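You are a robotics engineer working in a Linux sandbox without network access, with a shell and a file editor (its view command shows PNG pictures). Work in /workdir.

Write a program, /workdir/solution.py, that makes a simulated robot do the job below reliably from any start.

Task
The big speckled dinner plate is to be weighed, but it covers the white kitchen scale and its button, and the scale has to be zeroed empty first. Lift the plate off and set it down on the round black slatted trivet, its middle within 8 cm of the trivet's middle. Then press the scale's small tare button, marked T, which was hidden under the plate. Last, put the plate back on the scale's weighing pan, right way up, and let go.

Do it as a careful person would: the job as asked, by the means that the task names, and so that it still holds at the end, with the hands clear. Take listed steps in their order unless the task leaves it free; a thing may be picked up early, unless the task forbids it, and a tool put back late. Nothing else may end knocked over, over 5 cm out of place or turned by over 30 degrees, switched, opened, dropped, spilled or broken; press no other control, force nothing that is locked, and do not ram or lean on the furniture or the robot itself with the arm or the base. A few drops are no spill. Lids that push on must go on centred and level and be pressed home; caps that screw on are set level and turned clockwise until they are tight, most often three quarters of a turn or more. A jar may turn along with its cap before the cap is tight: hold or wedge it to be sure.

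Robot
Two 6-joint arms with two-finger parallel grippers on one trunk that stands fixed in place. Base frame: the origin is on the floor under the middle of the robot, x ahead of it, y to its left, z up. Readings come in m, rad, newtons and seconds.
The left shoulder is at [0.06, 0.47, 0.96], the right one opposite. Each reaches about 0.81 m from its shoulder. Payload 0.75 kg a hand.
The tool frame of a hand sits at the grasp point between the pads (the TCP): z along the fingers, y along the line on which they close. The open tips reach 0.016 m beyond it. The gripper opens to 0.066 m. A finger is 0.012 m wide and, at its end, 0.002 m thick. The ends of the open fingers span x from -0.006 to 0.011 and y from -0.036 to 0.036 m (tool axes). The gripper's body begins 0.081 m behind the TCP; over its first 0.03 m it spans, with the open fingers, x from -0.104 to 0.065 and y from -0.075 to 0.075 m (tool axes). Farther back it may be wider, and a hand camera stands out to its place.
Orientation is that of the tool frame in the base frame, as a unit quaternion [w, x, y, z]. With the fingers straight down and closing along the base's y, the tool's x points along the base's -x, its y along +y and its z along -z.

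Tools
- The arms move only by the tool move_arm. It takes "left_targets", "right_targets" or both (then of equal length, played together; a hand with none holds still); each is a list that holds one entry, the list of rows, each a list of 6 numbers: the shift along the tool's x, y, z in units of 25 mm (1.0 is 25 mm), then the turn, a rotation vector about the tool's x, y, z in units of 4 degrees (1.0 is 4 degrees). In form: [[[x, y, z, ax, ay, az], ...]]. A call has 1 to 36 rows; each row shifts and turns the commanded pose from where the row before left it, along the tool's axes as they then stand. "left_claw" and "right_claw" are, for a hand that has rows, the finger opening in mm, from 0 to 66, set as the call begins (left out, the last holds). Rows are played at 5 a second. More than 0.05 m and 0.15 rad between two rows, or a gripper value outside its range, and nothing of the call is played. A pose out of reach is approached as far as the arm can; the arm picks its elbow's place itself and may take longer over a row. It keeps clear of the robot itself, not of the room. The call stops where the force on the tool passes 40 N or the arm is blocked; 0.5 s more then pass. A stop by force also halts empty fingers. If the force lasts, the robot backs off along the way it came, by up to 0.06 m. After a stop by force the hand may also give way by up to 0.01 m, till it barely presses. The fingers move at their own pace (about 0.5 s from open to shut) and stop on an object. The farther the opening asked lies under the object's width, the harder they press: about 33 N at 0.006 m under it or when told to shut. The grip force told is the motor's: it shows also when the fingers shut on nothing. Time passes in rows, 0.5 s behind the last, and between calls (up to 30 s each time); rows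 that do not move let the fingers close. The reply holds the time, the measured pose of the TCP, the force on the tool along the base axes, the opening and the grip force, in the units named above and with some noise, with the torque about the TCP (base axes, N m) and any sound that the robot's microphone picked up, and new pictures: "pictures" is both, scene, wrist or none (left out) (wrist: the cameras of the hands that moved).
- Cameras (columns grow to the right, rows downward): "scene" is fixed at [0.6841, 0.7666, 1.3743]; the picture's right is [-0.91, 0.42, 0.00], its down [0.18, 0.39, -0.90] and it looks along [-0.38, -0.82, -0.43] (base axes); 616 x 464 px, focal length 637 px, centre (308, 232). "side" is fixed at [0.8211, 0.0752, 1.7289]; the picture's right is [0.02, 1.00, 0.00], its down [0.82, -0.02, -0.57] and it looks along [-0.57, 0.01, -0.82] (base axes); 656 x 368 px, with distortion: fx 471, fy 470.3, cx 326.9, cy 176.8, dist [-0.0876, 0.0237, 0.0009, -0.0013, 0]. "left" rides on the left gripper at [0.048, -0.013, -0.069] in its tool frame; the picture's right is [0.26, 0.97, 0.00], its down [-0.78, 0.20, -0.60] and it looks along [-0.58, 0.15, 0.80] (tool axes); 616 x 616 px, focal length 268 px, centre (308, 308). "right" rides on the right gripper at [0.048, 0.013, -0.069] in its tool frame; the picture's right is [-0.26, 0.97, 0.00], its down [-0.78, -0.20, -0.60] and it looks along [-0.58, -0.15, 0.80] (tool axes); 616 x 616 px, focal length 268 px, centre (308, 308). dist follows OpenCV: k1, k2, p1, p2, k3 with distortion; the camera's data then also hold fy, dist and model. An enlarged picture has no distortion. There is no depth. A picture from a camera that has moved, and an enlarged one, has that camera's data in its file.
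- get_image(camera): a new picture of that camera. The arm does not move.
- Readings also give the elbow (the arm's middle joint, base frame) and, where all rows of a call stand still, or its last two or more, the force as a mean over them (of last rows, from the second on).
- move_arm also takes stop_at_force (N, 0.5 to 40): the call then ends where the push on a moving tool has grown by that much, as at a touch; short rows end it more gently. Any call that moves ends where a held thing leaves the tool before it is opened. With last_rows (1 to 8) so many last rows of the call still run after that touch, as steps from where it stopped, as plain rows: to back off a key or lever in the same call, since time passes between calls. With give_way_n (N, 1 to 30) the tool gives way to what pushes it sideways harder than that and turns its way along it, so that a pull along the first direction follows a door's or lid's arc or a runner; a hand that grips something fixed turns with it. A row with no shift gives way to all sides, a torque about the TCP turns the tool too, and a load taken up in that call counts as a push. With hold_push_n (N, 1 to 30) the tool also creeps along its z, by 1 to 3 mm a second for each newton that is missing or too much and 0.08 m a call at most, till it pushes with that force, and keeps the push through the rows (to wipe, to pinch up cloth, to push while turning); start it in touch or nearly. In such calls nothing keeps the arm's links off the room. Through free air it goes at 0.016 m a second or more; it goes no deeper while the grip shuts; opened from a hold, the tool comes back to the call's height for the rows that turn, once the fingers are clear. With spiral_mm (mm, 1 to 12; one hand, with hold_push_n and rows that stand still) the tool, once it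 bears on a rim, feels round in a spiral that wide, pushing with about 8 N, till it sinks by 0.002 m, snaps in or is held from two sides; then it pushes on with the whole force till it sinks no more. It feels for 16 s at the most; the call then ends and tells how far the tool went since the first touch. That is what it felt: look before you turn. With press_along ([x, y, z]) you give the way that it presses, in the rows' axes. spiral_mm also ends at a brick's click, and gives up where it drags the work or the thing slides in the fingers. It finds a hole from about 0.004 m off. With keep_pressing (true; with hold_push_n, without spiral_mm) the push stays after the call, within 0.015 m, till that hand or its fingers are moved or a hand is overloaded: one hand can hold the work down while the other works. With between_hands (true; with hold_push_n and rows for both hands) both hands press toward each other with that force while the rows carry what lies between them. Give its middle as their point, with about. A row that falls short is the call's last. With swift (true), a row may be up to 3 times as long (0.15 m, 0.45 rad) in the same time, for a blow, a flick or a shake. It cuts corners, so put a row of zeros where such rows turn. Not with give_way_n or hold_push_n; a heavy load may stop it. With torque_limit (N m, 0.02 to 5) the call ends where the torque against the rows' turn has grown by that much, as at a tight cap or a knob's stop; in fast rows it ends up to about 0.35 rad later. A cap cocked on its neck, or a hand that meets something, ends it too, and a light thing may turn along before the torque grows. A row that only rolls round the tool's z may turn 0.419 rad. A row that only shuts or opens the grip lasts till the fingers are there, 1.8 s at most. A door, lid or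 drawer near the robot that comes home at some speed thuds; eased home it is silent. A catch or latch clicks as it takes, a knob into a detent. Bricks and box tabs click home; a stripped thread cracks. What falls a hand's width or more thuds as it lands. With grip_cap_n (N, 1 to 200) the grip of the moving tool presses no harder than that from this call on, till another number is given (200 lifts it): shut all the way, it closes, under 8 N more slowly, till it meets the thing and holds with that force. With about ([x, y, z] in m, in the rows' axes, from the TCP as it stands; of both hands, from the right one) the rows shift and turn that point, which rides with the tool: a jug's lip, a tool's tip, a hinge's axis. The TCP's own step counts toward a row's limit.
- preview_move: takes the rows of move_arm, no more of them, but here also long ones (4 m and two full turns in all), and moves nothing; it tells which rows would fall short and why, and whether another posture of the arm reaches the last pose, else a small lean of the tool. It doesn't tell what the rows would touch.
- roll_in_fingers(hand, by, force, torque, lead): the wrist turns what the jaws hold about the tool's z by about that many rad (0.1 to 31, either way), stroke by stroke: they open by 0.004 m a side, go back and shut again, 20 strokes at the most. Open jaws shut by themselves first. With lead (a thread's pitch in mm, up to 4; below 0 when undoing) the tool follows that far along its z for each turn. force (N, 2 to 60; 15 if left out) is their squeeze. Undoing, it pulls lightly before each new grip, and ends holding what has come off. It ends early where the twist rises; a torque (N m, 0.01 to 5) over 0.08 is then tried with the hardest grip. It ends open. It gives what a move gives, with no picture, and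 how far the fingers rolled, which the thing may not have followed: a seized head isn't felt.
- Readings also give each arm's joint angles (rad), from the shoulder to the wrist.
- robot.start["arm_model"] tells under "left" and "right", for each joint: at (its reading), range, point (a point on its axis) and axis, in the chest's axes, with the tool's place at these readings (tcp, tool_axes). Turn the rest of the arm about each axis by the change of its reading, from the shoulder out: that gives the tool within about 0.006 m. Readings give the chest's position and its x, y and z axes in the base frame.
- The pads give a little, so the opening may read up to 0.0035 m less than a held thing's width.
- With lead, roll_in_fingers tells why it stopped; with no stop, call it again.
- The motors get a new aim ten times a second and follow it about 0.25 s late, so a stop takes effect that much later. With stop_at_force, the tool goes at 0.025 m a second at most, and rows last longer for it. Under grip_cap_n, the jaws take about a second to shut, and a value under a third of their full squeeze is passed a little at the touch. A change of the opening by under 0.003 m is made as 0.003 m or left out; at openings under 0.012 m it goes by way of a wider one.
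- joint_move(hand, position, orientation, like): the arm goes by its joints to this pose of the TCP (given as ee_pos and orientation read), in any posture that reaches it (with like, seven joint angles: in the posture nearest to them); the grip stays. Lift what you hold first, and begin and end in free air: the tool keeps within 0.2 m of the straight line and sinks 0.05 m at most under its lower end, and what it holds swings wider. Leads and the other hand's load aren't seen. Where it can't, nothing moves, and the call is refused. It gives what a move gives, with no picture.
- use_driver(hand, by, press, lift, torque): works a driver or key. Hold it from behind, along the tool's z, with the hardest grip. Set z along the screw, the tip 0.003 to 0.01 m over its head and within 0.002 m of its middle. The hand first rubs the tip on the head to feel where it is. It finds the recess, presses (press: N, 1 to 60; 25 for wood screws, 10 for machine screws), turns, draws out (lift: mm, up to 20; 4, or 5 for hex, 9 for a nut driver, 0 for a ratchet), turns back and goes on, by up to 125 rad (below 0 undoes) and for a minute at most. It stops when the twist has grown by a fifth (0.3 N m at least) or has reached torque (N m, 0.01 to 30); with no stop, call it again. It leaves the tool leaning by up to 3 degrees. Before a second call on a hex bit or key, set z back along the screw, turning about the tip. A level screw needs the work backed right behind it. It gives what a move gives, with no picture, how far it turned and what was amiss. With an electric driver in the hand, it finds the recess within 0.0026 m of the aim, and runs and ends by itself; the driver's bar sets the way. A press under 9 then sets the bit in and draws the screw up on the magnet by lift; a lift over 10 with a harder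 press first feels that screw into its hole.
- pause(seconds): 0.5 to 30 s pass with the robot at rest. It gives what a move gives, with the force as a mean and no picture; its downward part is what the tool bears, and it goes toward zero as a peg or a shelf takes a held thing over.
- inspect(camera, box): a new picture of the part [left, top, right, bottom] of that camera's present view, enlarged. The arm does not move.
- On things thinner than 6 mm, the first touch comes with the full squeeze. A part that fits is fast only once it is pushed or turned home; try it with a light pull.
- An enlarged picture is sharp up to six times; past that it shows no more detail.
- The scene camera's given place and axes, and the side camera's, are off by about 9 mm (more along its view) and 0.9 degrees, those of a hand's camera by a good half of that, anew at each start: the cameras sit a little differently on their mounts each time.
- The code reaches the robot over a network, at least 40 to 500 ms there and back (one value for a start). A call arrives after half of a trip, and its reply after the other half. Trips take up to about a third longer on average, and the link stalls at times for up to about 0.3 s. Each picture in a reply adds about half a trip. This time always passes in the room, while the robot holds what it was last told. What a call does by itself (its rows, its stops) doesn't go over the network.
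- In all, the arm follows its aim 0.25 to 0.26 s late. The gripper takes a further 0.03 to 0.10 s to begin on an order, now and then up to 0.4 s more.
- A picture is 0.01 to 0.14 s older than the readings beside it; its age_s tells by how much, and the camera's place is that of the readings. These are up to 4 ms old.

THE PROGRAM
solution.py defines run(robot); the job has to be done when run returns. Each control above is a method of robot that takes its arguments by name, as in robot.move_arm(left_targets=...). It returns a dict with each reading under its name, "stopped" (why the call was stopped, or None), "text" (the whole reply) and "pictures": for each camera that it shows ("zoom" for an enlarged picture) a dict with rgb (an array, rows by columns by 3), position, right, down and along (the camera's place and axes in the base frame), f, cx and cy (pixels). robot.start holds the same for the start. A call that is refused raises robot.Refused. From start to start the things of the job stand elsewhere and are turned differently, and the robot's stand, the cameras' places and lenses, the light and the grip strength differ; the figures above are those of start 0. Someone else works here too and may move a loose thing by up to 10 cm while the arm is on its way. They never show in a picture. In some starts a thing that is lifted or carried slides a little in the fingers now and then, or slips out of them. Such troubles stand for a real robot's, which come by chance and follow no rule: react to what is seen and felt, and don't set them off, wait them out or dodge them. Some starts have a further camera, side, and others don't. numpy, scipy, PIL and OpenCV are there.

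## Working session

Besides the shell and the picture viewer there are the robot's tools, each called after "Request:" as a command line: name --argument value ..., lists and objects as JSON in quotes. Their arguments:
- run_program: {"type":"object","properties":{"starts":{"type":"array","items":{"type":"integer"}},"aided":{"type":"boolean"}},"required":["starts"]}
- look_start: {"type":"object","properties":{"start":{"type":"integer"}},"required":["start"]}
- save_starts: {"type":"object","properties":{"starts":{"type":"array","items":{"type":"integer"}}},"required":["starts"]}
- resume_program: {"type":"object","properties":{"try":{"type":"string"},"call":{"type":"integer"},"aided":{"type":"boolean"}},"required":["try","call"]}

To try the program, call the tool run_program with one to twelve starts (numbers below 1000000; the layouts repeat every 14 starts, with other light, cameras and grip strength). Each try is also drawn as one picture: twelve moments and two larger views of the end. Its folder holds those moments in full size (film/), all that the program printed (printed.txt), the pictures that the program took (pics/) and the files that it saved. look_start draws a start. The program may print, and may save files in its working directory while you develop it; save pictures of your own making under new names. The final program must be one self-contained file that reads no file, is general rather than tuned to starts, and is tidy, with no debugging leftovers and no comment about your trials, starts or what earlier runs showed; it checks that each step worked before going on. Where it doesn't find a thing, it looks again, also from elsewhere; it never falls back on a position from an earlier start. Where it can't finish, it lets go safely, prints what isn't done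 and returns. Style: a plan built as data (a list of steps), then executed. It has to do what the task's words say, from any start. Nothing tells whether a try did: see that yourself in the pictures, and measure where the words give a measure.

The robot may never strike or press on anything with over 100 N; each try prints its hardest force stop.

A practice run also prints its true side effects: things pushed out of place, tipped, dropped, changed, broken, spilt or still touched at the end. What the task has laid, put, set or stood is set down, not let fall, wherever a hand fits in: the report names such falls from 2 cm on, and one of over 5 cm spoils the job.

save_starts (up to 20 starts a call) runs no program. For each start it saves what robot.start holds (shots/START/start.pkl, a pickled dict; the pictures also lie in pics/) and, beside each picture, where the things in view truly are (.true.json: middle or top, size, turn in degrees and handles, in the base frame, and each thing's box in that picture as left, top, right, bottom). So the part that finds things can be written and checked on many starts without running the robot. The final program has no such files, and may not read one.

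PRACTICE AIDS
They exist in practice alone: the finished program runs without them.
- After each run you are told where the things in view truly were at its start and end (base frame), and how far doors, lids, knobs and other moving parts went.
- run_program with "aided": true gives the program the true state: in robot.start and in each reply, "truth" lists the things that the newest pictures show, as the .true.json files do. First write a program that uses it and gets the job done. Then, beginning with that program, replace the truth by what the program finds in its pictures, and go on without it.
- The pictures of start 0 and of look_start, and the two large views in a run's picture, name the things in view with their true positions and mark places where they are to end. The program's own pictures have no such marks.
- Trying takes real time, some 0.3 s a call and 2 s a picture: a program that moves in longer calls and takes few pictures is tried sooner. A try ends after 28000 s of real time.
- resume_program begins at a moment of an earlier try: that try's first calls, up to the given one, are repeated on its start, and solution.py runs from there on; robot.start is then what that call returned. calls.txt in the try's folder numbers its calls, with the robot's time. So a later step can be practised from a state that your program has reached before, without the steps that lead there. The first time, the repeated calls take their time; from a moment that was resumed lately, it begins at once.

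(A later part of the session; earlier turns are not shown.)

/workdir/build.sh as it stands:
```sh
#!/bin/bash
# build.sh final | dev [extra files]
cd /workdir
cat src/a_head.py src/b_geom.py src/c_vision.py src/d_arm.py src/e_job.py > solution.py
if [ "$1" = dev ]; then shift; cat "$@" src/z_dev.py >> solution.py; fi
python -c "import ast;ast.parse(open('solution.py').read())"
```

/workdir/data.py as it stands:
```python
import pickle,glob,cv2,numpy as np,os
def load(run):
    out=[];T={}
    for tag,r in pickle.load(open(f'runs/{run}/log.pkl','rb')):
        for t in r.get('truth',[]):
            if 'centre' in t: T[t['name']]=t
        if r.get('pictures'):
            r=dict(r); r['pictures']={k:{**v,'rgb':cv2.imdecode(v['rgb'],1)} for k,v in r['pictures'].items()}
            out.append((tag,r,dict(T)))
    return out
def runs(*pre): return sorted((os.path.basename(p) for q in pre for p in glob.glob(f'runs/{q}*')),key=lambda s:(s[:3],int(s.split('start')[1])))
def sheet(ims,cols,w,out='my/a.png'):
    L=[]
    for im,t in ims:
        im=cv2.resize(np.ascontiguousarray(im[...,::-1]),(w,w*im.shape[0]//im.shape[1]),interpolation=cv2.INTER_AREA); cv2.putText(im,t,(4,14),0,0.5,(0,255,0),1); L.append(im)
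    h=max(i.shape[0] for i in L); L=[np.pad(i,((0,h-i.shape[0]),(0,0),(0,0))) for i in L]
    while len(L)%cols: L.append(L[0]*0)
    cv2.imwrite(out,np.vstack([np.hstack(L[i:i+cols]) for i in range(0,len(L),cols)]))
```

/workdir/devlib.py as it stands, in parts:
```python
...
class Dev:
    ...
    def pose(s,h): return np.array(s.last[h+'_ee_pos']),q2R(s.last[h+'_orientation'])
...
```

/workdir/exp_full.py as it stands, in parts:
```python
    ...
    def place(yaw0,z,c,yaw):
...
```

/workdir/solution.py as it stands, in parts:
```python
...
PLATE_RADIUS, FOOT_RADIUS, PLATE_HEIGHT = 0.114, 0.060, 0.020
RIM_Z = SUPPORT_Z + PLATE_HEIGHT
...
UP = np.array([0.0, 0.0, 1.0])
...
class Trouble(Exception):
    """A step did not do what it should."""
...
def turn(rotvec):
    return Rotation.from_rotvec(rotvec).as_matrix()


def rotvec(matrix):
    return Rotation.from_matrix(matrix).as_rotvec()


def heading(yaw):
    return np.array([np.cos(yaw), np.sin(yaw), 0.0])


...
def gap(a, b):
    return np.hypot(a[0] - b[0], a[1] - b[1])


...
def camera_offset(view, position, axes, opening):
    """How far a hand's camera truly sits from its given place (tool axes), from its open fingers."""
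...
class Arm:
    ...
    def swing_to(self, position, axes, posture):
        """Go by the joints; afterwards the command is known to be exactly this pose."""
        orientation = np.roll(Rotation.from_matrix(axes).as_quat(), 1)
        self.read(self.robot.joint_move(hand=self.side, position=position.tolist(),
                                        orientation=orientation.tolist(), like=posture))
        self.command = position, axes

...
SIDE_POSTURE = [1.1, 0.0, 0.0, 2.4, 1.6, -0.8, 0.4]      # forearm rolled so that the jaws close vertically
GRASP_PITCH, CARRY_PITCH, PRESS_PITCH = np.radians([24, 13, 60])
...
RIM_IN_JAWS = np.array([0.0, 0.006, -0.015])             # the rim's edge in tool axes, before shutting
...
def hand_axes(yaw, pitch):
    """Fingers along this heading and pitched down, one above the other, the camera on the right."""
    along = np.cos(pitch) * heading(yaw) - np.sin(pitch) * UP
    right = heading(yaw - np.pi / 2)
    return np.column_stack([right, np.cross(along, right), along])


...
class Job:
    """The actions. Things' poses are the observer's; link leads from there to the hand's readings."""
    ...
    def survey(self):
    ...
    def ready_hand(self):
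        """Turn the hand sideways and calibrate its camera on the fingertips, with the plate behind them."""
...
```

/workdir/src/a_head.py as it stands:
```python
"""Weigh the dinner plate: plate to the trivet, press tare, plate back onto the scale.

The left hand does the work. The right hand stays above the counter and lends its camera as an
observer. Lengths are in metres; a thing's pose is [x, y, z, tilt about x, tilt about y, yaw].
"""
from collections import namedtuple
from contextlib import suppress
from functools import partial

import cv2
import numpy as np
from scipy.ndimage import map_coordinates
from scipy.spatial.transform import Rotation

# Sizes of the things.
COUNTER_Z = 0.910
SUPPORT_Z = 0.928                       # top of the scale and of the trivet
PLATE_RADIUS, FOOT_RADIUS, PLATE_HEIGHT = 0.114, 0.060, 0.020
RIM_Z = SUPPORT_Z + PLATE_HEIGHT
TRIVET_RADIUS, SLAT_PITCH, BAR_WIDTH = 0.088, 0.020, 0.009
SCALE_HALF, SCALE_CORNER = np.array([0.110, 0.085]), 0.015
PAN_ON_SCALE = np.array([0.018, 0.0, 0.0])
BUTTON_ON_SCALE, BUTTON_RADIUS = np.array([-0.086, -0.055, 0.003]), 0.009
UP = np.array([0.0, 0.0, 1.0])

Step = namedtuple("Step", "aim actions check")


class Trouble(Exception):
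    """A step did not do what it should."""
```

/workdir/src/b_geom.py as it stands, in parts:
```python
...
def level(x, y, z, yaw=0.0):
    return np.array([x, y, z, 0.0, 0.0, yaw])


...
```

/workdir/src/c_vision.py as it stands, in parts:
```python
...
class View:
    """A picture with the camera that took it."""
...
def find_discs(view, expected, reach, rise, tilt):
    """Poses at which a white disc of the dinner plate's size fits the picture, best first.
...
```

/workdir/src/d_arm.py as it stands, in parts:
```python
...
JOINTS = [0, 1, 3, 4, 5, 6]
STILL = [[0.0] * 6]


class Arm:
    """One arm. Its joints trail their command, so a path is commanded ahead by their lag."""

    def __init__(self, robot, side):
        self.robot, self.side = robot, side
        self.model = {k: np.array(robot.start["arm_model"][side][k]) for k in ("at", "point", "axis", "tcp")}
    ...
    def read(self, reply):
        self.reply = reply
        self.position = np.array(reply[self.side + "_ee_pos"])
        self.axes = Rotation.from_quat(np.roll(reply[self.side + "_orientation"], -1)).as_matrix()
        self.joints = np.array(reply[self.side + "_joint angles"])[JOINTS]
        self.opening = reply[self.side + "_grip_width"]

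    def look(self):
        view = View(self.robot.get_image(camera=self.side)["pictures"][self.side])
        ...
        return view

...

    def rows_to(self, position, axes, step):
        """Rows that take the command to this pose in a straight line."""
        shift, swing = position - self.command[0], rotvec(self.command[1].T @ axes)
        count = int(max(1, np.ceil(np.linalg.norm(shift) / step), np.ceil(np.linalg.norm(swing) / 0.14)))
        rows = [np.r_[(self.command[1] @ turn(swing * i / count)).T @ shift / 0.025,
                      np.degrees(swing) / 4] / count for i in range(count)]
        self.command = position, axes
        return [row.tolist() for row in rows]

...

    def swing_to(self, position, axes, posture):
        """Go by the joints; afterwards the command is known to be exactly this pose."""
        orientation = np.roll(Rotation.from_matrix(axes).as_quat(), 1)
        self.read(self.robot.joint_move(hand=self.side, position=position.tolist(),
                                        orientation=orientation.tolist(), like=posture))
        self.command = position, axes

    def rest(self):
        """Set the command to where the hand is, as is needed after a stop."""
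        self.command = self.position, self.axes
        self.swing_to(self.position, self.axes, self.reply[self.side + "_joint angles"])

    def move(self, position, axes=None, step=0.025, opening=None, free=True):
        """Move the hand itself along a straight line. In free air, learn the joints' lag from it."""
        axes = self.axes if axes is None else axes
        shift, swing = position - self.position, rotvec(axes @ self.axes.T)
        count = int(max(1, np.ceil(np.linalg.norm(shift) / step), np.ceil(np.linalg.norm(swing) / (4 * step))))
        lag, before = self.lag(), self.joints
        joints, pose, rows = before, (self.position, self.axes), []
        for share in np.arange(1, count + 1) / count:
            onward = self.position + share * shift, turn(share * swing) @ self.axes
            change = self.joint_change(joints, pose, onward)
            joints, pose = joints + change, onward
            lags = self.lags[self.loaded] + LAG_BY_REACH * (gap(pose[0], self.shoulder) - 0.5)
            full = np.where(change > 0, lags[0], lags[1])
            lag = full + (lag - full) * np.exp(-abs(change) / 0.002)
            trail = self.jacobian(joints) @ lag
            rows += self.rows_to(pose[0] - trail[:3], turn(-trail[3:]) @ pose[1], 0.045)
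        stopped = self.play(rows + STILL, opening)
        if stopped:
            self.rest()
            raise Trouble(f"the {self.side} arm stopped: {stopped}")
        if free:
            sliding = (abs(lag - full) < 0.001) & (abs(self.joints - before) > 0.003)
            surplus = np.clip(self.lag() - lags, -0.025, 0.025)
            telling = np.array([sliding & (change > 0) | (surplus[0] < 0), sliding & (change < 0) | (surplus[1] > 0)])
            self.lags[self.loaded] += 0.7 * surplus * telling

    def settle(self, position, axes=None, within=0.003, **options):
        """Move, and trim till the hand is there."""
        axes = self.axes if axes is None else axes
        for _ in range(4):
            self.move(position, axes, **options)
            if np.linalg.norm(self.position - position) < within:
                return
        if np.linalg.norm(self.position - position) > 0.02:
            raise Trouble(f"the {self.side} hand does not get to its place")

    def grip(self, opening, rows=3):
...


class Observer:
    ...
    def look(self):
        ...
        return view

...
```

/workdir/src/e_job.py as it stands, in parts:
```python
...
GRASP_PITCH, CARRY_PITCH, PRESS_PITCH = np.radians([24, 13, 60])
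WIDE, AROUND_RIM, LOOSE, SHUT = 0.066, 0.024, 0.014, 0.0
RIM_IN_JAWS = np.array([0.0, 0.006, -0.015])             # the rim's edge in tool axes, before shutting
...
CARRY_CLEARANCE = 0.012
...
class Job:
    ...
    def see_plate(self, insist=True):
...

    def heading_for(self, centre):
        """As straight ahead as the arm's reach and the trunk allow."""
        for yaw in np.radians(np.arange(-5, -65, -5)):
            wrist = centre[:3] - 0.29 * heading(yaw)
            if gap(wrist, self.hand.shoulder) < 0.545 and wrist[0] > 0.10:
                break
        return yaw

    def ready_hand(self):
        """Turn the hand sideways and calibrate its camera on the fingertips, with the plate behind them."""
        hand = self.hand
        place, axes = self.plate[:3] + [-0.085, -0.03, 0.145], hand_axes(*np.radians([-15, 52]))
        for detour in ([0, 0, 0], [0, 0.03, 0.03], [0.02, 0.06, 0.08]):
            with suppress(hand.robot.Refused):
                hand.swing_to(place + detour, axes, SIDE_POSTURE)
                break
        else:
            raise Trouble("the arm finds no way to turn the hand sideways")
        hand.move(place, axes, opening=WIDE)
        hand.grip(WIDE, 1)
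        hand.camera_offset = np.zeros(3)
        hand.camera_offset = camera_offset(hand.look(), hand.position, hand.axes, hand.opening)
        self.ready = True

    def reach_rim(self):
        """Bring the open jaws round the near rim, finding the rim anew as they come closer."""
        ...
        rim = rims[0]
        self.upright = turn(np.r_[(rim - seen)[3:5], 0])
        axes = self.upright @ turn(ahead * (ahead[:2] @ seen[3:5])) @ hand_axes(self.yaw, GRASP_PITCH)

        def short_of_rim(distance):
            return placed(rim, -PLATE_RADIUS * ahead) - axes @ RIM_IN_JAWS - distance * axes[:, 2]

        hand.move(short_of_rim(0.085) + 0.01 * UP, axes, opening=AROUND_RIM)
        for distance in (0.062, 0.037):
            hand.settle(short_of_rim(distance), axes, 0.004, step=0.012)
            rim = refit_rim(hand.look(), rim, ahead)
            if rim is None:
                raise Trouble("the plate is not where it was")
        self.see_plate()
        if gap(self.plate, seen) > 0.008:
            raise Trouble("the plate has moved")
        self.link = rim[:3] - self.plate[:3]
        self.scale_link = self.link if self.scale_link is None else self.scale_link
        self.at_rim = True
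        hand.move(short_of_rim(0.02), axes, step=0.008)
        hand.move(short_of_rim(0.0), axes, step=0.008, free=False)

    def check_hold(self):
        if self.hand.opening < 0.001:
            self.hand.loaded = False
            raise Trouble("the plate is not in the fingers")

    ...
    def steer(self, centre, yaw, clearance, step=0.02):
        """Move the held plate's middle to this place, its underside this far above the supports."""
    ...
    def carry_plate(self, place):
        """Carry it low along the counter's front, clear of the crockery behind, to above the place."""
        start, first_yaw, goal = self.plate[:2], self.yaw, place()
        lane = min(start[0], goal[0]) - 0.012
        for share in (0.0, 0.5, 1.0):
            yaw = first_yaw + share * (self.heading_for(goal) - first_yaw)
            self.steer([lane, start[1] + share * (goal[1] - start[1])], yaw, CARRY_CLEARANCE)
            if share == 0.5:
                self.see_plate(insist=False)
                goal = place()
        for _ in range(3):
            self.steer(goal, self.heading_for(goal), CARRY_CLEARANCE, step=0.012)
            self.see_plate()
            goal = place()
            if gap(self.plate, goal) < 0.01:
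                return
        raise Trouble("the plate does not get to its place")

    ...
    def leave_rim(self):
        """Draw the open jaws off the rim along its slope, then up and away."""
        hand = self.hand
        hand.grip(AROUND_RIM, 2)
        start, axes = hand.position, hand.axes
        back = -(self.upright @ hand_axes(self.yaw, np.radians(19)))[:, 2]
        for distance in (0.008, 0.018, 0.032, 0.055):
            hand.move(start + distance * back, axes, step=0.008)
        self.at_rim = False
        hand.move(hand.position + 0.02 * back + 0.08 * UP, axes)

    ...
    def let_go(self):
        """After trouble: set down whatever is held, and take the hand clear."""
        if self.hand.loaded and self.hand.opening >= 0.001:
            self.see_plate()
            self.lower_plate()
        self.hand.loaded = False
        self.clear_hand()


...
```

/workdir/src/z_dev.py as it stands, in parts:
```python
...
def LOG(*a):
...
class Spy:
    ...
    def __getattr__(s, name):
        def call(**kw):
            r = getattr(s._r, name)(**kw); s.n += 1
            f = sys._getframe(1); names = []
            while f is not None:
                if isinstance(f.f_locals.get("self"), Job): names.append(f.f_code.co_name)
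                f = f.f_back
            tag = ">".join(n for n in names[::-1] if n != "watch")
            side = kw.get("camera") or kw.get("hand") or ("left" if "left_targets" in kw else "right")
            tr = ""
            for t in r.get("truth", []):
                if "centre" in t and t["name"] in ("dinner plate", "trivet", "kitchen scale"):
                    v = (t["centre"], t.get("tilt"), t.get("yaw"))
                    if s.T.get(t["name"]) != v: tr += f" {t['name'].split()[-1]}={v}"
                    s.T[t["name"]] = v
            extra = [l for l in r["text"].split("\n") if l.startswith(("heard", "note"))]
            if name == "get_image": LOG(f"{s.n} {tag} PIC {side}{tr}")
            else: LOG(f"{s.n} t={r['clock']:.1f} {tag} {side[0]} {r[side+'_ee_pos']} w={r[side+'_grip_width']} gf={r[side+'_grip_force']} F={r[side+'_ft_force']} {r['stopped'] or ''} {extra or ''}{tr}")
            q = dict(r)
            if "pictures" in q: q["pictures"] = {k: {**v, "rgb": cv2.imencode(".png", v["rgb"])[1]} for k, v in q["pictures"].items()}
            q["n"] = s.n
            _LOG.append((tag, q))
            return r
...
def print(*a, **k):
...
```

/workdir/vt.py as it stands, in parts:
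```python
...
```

```bash
cd /workdir && cat > src/x_map.py <<'EOF'


def run(robot):
    import pickle
    job = Job(robot); job.survey(); job.ready_hand(); hand = job.hand
    hand.swing_to(np.array([0.35, 0.15, 1.08]), hand_axes(np.radians(-25), GRASP_PITCH), SIDE_POSTURE)
    home = hand.command; out = {}
    for x in (0.30, 0.34, 0.38, 0.42, 0.50, 0.58):
        for y in np.arange(-0.32, 0.37, 0.085):
            for yaw in (20, 5, -10, -25, -40, -55):
                ahead = heading(np.radians(yaw)); c = np.array([x, y, RIM_Z]); axes = hand_axes(np.radians(yaw), GRASP_PITCH)
                grasp = c - PLATE_RADIUS * ahead - axes @ RIM_IN_JAWS
                hand.command = home
                rows = []
                for p, a in ((grasp + 0.1 * UP, axes), (grasp, axes), (grasp + 0.03 * UP, hand_axes(np.radians(yaw), CARRY_PITCH)),
                             (grasp - 0.062 * axes[:, 2], axes), (c - 0.19 * ahead + 0.11 * UP, axes)):
                    shift, swing = p - hand.command[0], rotvec(hand.command[1].T @ a)
                    rows.append(np.r_[hand.command[1].T @ shift / 0.025, np.degrees(swing) / 4].tolist()); hand.command = p, a
                try: t = robot.preview_move(left_targets=[rows])["text"]
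                except robot.Refused as e: t = "REFUSED " + str(e)
                out[x, round(y, 3), yaw] = t
    pickle.dump(out, open("map.pkl", "wb"))
EOF
./build.sh final; cat src/x_map.py >> solution.py
```

```text
(no output)
```

Request:
run_program --starts '[4]' --aided true

```text
start 4: the program ran to its end; ended at 33 s after 334 calls; force stops 0; side effects: none; picture: runs/015_start4/film.png
truly, at the start (base frame, m): dinner plate middle [0.399, 0.255, 0.939], turned -90.0 degrees; trivet top [0.356, 0.033, 0.928], turned 63.0 degrees; kitchen scale tare button middle [0.335, 0.2, 0.929], slid to -0.0 (shut 0.0, open 0.002); kitchen scale pan top [0.439, 0.255, 0.928], turned -90.0 degrees; kitchen scale middle [0.421, 0.255, 0.919], turned -90.0 degrees; trivet middle [0.356, 0.033, 0.919], turned 63.0 degrees; igniter button middle [0.49, -0.657, 0.951], slid to -0.0 (shut 0.0, open 0.006); front left burner knob middle [0.472, -0.722, 0.954], turned to 0.0 degrees (shut 0.0, open 170.0); chilli seed bowl middle [0.59, -0.45, 0.929], turned -90.0 degrees; serving plate middle [0.63, 0.325, 0.92], turned -90.0 degrees; steel skimmer middle [0.558, -0.765, 1.103], turned -142.0 degrees; steel kadai middle [0.622, -0.71, 1.076], turned -89.0 degrees; sauce bowl middle [0.615, 0.085, 0.944], turned -90.0 degrees; tablespoon middle [0.575, -0.285, 0.919], turned 82.0 degrees; pan support middle [0.622, -0.71, 1.012], turned -43.0 degrees
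truly, at the end (base frame, m): dinner plate middle [0.399, 0.255, 0.939], turned -90.0 degrees; trivet top [0.356, 0.033, 0.928], turned 63.0 degrees; kitchen scale tare button middle [0.335, 0.2, 0.929], slid to -0.0 (shut 0.0, open 0.002); kitchen scale pan top [0.439, 0.255, 0.928], turned -90.0 degrees; trivet middle [0.356, 0.033, 0.919], turned 63.0 degrees; kitchen scale middle [0.421, 0.255, 0.919], turned -90.0 degrees; sauce bowl middle [0.615, 0.085, 0.944], turned -90.0 degrees; serving plate middle [0.63, 0.325, 0.92], turned -90.0 degrees; tablespoon middle [0.575, -0.285, 0.919], turned 82.0 degrees; steel oil pot middle [0.767, 0.228, 0.945], turned -90.0 degrees
truly, parts that move: kitchen scale tare button slides from 0 (shut) to 2 (open) mm: -0 at the start, -0 to -0 on the way, -0 at the end; igniter button slides from 0 (shut) to 6 (open) mm: -0 at the start, -0 to -0 on the way, -0 at the end; front left burner knob turns from 0 (shut) to 170 (open) degrees: 0 at the start, 0 to 0 on the way, 0 at the end
```

```bash
cd /workdir && python - <<'EOF'
import pickle,glob,collections,re
f=sorted(glob.glob('runs/*/map.pkl'))[-1]; M=pickle.load(open(f,'rb')); print(f,len(M))
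for k in list(M)[:400:57]: print(k,M[k][:520])
EOF
```

```text
runs/015_start4/map.pkl 324
(0.3, np.float64(-0.32), 20) left hand would fall short: row 1, 2, 3, 4, 5 (row 1: the arm is stretched; short by 0.25 m and 0.367 rad; no clear posture reaches the last pose from here)
(0.34, np.float64(-0.32), -25) left hand would fall short: row 1, 2, 3, 4, 5 (row 1: the arm is stretched; short by 0.096 m and 0.0 rad; no clear posture reaches the last pose from here)
(0.38, np.float64(-0.235), 20) left hand would fall short: row 1, 2, 3, 4, 5 (row 1: the arm is stretched; short by 0.171 m and 0.314 rad; no clear posture reaches the last pose from here)
(0.42, np.float64(-0.235), -25) left hand would fall short: row 1, 2 (row 1: the arm is stretched; short by 0.013 m and 0.0 rad; another posture of the arm reaches the last pose)
(0.5, np.float64(-0.15), 20) left hand would fall short: row 1, 2, 3, 4, 5 (row 1: the arm is stretched; short by 0.112 m and 0.262 rad; no clear posture reaches the last pose from here)
(0.58, np.float64(-0.15), -25) every row is in reach
```

```bash
cd /workdir && python - <<'EOF'
import pickle,glob,collections,re,numpy as np
M=pickle.load(open('runs/015_start4/map.pkl','rb'))
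xs=sorted({k[0] for k in M}); ys=sorted({k[1] for k in M})[::-1]; W=collections.Counter()
def code(t):
    if 'every row' in t: return ' ok '
    rows=re.search(r'row ([\d, ]+) \(',t)[1].replace(', ',''); why=re.search(r'\(row \d+: ([^;]*);',t)[1]; W[why]+=1
    c={'the arm is stretched':'S',"the arm would meet the robot's body":'B'}.get(why, 'J'+why[6] if why.startswith('joint') else '?')
    return (rows[0]+c+('+' if len(rows)>1 else '')).ljust(4)
print('yaws 20 5 -10 -25 -40 -55')
for x in xs:
    for y in ys: print(x,f'{y:6.3f}',' '.join(code(M[x,y,w]) for w in (20,5,-10,-25,-40,-55)))
    print()
print(W)
EOF
```

```text
yaws 20 5 -10 -25 -40 -55
0.3  0.360 5B   2B+  1B+  1?+  1J4+ 1J4+
0.3  0.275 5J5  4B+  4B+  3B+  1J4+ 1J4+
0.3  0.190 5J5  5B   4B+  4B+  5B   1J4+
0.3  0.105 5J5   ok  5B   5B   5B   2?+ 
0.3  0.020 1J5+  ok   ok   ok   ok   ok 
0.3 -0.065 1J5+ 5J5   ok   ok   ok   ok 
0.3 -0.150 1S+  1S+   ok   ok   ok   ok 
0.3 -0.235 1S+  1S+  1S+  1S    ok   ok 
0.3 -0.320 1S+  1S+  1S+  1S+  1S+   ok 

0.34  0.360 5J5  2B+  2B+  1J4+ 1J4+ 1J4+
0.34  0.275 5J5  5B   4B+  4B+  1J4+ 1?+ 
0.34  0.190 5J5   ok  5B   5B    ok  1?+ 
0.34  0.105 5J5   ok   ok   ok   ok   ok 
0.34  0.020 4J5+  ok   ok   ok   ok   ok 
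0.34 -0.065 1J5+ 5J5   ok   ok   ok   ok 
0.34 -0.150 1S+  1S+   ok   ok   ok   ok 
0.34 -0.235 1S+  1S+  1S+  1S    ok   ok 
0.34 -0.320 1S+  1S+  1S+  1S+  1S+   ok 

0.38  0.360  ok  4B+  4B+  1J4+ 1J4+ 1?+ 
0.38  0.275  ok   ok  5B   5B   1J4+ 1?+ 
0.38  0.190  ok   ok   ok   ok  2?+  1?+ 
0.38  0.105 5J5   ok   ok   ok   ok   ok 
0.38  0.020 5J5   ok   ok   ok   ok  1?+ 
0.38 -0.065 1S+   ok   ok   ok   ok   ok 
0.38 -0.150 1S+  1S+   ok   ok   ok   ok 
0.38 -0.235 1S+  1S+  1S+  1S    ok   ok 
0.38 -0.320 1S+  1S+  1S+  1S+  1S+   ok 

0.42  0.360  ok   ok   ok  1J4+ 1?+  1?+ 
0.42  0.275  ok   ok   ok   ok  1?+  1?+ 
0.42  0.190  ok   ok   ok   ok   ok  1?+ 
0.42  0.105  ok   ok   ok   ok   ok   ok 
0.42  0.020 5J5   ok   ok   ok   ok  1?+ 
0.42 -0.065 1S+   ok   ok   ok   ok  2?  
0.42 -0.150 1S+  1S+   ok   ok   ok   ok 
0.42 -0.235 1S+  1S+  1S+  1S+   ok   ok 
0.42 -0.320 1S+  1S+  1S+  1S+  1S+  1S+ 

0.5  0.360  ok   ok   ok  1?+  1?+  1?+ 
0.5  0.275  ok   ok   ok  1?+  1?+  1?+ 
0.5  0.190  ok   ok   ok   ok   ok  1?+ 
0.5  0.105  ok   ok   ok   ok  1?+   ok 
0.5  0.020 5J5   ok   ok   ok   ok   ok 
0.5 -0.065 1S+   ok   ok   ok   ok  1?  
0.5 -0.150 1S+  1S+  1S    ok   ok  5?  
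0.5 -0.235 1S+  1S+  1S+  1S+   ok  3?  
0.5 -0.320 1S+  1S+  1S+  1S+  1S+  1S+ 

0.58  0.360  ok   ok   ok   ok  1?+  1?+ 
0.58  0.275  ok   ok   ok  1?+   ok  1?+ 
0.58  0.190  ok   ok   ok   ok   ok  1?+ 
0.58  0.105  ok   ok   ok   ok   ok   ok 
0.58  0.020 1S+   ok   ok   ok  2?+  1?+ 
0.58 -0.065 1S+  1S+   ok   ok   ok  1J4+
0.58 -0.150 1S+  1S+  1S+   ok   ok  1J4+
0.58 -0.235 1S+  1S+  1S+  1S+  1S+  1J4+
0.58 -0.320 1S+  1S+  1S+  1S+  1S+  1S+ 

Counter({'the arm is stretched': 78, "the arm can't take that pose from this posture": 34, "the arm would meet the robot's body": 24, 'joint 5 at its end (1 is at the shoulder)': 17, 'joint 4 at its end (1 is at the shoulder)': 16})
```

```bash
cd /workdir && cat > t12.py <<'EOF'
from vt import *
import re
for run in runs('013','014'):
    D=load(run); txt=open(f'runs/{run}/dev.txt').read()
    off=np.array(re.search(r'camera_offset -> \[([^]]*)\]',txt)[1].split(),float)
    L=pickle.load(open(f'runs/{run}/log.pkl','rb'))
    tag,r,T=[d for d in D if d[0]=='ready_hand'][0]
    q=[x for t,x in L if x['n']==r['n']-1][0]; axes=Rotation.from_quat(np.roll(q['left_orientation'],-1)).as_matrix()
    v=View(r['pictures']['left']); v.position+=axes@off
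    seen=np.array(re.search(r'reach_rim>see_plate PIC right.*\n\s*find_discs -> \[([^]]*)\]',txt)[1].split(),float)
    rim=np.array(re.search(r'refit_rim -> \[([^]]*)\]',txt)[1].split(),float)
    p=find_discs(v,level(*seen),0.08,0.05,12)
    print(run[4:],'link',((rim-seen)*1000).round(),'left after early link',None if not p else ((rim-p[0][:3])*1000).round())
EOF
python t12.py
```

```text
start24 link [ -2. -10.  10.] left after early link [ -8. -13.   1.]
start32 link [23.  9.  2.] left after early link [5. 1. 2.]
start33 link [ -1.  30. -10.] left after early link [ 8. 18. -5.]
start34 link [2. 5. 5.] left after early link [ 3. -1.  3.]
start35 link [11. 19. -1.] left after early link [ 4.  8. -0.]
start36 link [  3.  33. -15.] left after early link [  4.  20. -11.]
start37 link [-21.  28. -11.] left after early link [ 8. 20. -5.]
start38 link [ -0. -10.  10.] left after early link [ -6. -12.   1.]
start43 link [ 7. 16.  0.] left after early link [ 1.  5. -1.]
start44 link [-30.  37. -19.] left after early link [  3.  31. -14.]
start52 link [ -6. -14.  11.] left after early link [ -7. -12.   1.]
start57 link [ 1. 16. -0.] left after early link [ 2.  5. -1.]
start1001 link [ 6. 11. -1.] left after early link [6. 8. 1.]
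start1002 link [  7.  34. -13.] left after early link [  4.  22. -10.]
start1003 link [-20.  30. -10.] left after early link [11. 24. -5.]
start1004 link [ -3. -14.  11.] left after early link [ -8. -13.   1.]
start1005 link [26. -9.  7.] left after early link [-11. -10.  -4.]
start1006 link [-6.  4.  9.] left after early link [ -7. -12.   1.]
start1007 link [-5. 43. -4.] left after early link [24. 20.  3.]
start1008 link [38.  2. -3.] left after early link [-4.  4. -6.]
start1009 link [ 1. 17. -2.] left after early link [ 2.  4. -1.]
start1010 link [-30.  34. -20.] left after early link [  4.  33. -15.]
start1011 link [ -4. -21.  20.] left after early link [-12. -29.   7.]
start1012 link [37.  6.  4.] left after early link [4. 0. 1.]
```

```bash
cd /workdir && python - <<'EOF'
p='src/d_arm.py'; s=open(p).read()
old=s[s.index('    def rows_to('):s.index('    def swing_to(')]
new='''    def rows_to(self, position, axes):
        """Rows that take the command to this pose in a straight line."""
        row = row_between(self.command, (position, axes))
        count = int(max(1, np.ceil(np.linalg.norm(row[:3]) / 1.8), np.ceil(np.linalg.norm(row[3:]) / 2)))
        swing, self.command = np.radians(4 * row[3:]), (position, axes)
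        return [(np.r_[turn(-swing * i / count) @ row[:3], row[3:]] / count).tolist() for i in range(count)]

    def can_reach(self, poses):
        rows = [row_between(*pair).tolist() for pair in zip([self.command, *poses], poses)]
        return "fall short" not in self.robot.preview_move(**{self.side + "_targets": [rows]})["text"]

    def play(self, rows, opening=None, **options):
        """Play the rows. Gives why the arm did not get to their end, or None."""
        if opening is not None:
            options[self.side + "_claw"] = opening * 1000
        for first in range(0, len(rows), 36):
            self.read(self.robot.move_arm(**{self.side + "_targets": [rows[first:first + 36]]}, **options))
            if self.reply["stopped"] or "out of reach" in self.reply["text"]:
                return self.reply["stopped"] or "the pose is out of reach"
        return None

'''
s=s.replace(old,new)
s=s.replace("rows += self.rows_to(pose[0] - trail[:3], turn(-trail[3:]) @ pose[1], 0.045)","rows += self.rows_to(pose[0] - trail[:3], turn(-trail[3:]) @ pose[1])")
s=s.replace('''STILL = [[0.0] * 6]

''','''STILL = [[0.0] * 6]


def row_between(start, end):
    """The row that leads from one pose (position, axes) to another."""
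    return np.r_[start[1].T @ (end[0] - start[0]) / 0.025, np.degrees(rotvec(start[1].T @ end[1])) / 4]

''')
s=s.replace('''        self.swing_to(self.position, self.axes, self.reply[self.side + "_joint angles"])
''','''        with suppress(self.robot.Refused):
            self.swing_to(self.position, self.axes, self.reply[self.side + "_joint angles"])
''')
s=s.replace('''        if np.linalg.norm(self.position - position) > 0.02:''','''        if np.linalg.norm(self.position - position) > 2 * within:''')
open(p,'w').write(s)

p='src/e_job.py'; s=open(p).read()
old=s[s.index('    def heading_for('):s.index('    def ready_hand(')]
new='''    def heading_for(self, centre):
        """A heading from which the arm can take a plate there, with its wrist well bent."""
        centre, shoulder = np.r_[centre[:2], RIM_Z] + self.link, self.hand.shoulder
        best = np.arctan2(centre[1] - shoulder[1], centre[0] - shoulder[0]) + np.radians(30)
        for yaw in sorted(np.radians(np.arange(-70, 25, 5)), key=lambda yaw: abs(yaw - best)):
            ahead, axes = heading(yaw), hand_axes(yaw, GRASP_PITCH)
            poses = [(centre - 0.085 * ahead + 0.05 * UP, hand_axes(yaw, CARRY_PITCH)), (centre - 0.1 * ahead, axes),
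                     (centre - 0.17 * ahead + 0.02 * UP, axes), (centre - 0.205 * ahead + 0.11 * UP, axes)]
            if gap(centre - 0.29 * ahead, shoulder) < 0.545 and self.hand.can_reach(poses):
                return yaw
        raise Trouble("the place is out of the arm's reach")

'''
s=s.replace(old,new)
s=s.replace('''        hand.camera_offset = camera_offset(hand.look(), hand.position, hand.axes, hand.opening)
''','''        hand.camera_offset = camera_offset(hand.look(), hand.position, hand.axes, hand.opening)
        rims = find_discs(hand.look(), self.plate, 0.08, 0.05, 12)
        self.link = (rims[0] - self.plate)[:3] if rims else self.link
''')
s=s.replace('''        self.at_rim = True
        hand.move(short_of_rim(0.02), axes, step=0.008)
        hand.move(short_of_rim(0.0), axes, step=0.008, free=False)
''','''        hand.settle(short_of_rim(0.036), axes, 0.0025, step=0.008)
        self.at_rim = True
        hand.move(short_of_rim(0.02), axes, step=0.008)
        hand.move(short_of_rim(0.0), axes, step=0.008, free=False)
''')
s=s.replace("for distance in (0.062, 0.037):","for distance in (0.066, 0.044):")
s=s.replace('''        start, first_yaw, goal = self.plate[:2], self.yaw, place()
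        lane = min(start[0], goal[0]) - 0.012
        for share in (0.0, 0.5, 1.0):
            yaw = first_yaw + share * (self.heading_for(goal) - first_yaw)
            self.steer([lane, start[1] + share * (goal[1] - start[1])], yaw, CARRY_CLEARANCE)
            if share == 0.5:
                self.see_plate(insist=False)
                goal = place()
        for _ in range(3):
            self.steer(goal, self.heading_for(goal), CARRY_CLEARANCE, step=0.012)
''','''        start, first_yaw, goal = self.plate[:2], self.yaw, place()
        lane, last_yaw = min(start[0], goal[0]) - 0.012, self.heading_for(goal)
        for share in (0.0, 0.5, 1.0):
            yaw = first_yaw + share * (last_yaw - first_yaw)
            self.steer([lane, start[1] + share * (goal[1] - start[1])], yaw, CARRY_CLEARANCE)
            if share == 0.5:
                self.see_plate(insist=False)
                goal = place()
                last_yaw = self.heading_for(goal)
        for _ in range(3):
            self.steer(goal, last_yaw, CARRY_CLEARANCE, step=0.012)
''')
s=s.replace('''        """Draw the open jaws off the rim along its slope, then up and away."""
        hand = self.hand
        hand.grip(AROUND_RIM, 2)
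''','''        """Draw the jaws off the rim along its slope, then up and away. Empty jaws stay shut."""
        hand = self.hand
        if hand.opening >= EMPTY:
            hand.grip(AROUND_RIM, 2)
''')
s=s.replace("self.hand.opening < 0.001","self.hand.opening < EMPTY").replace("self.hand.opening >= 0.001","self.hand.opening >= EMPTY")
s=s.replace("WIDE, AROUND_RIM, LOOSE, SHUT = 0.066, 0.024, 0.014, 0.0","WIDE, AROUND_RIM, LOOSE, EMPTY, SHUT = 0.066, 0.024, 0.014, 0.001, 0.0")
open(p,'w').write(s)

p='src/z_dev.py'; s=open(p).read()
s=s.replace('''            if name == "get_image": LOG''','''            if name == "preview_move": LOG(f"{s.n} {tag} PREVIEW {r['text'][:90]}")
            elif name == "get_image": LOG''')
s=s.replace('l.startswith(("heard", "note"))]','l.startswith(("heard", "note")) or "out of reach" in l]')
open(p,'w').write(s)
EOF
grep -h -o 'w=0.00[0-9]* gf=[23][0-9.]*' runs/01[234]*/dev.txt | cut -c3-8 | sort | uniq -c | tr '\n' ' '; ./build.sh dev; python - <<'EOF'
exec(open('/workdir/solution.py').read().split('# ======== dev')[0])
a=Arm.__new__(Arm); R0=turn([0.3,1,2]); a.command=(np.zeros(3),R0); R1=turn([0.3,0.2,-0.4])@R0; p,R=a.command
for r in a.rows_to(np.array([0.1,0.05,-0.2]),R1):
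    r=np.array(r); p=p+R@r[:3]*0.025; R=R@turn(np.radians(4*r[3:]))
print(p,rotvec(R@R1.T),r)
EOF
```

```text
      1 0.0018       2 0.002        2 0.0021       1 0.0022      18 0.0023      31 0.0024      36 0.0025      88 0.0026      25 0.0027      18 0.0028      22 0.0029       4 0.003        6 0.0031      12 0.0032       4 0.0033      27 0.0034       8 0.0035      44 0.0036      19 0.0037      18 0.0038      22 0.0039      50 0.004       15 0.0041      13 0.0042       6 0.0043       4 0.0044       2 0.0045       5 0.0046       1 0.0047       6 0.0048       1 0.0049       3 0.005        2 0.0051       3 0.0052       4 0.0053       1 0.0054       3 0.0055       1 0.0057       2 0.0058       1 0.0064       3 0.007  [ 0.1   0.05 -0.2 ] [-1.01199072e-17 -1.12474674e-16 -2.30907468e-17] [-0.09004619 -1.49925615 -0.27830919  0.08493797 -1.2826514   0.01981735]
```

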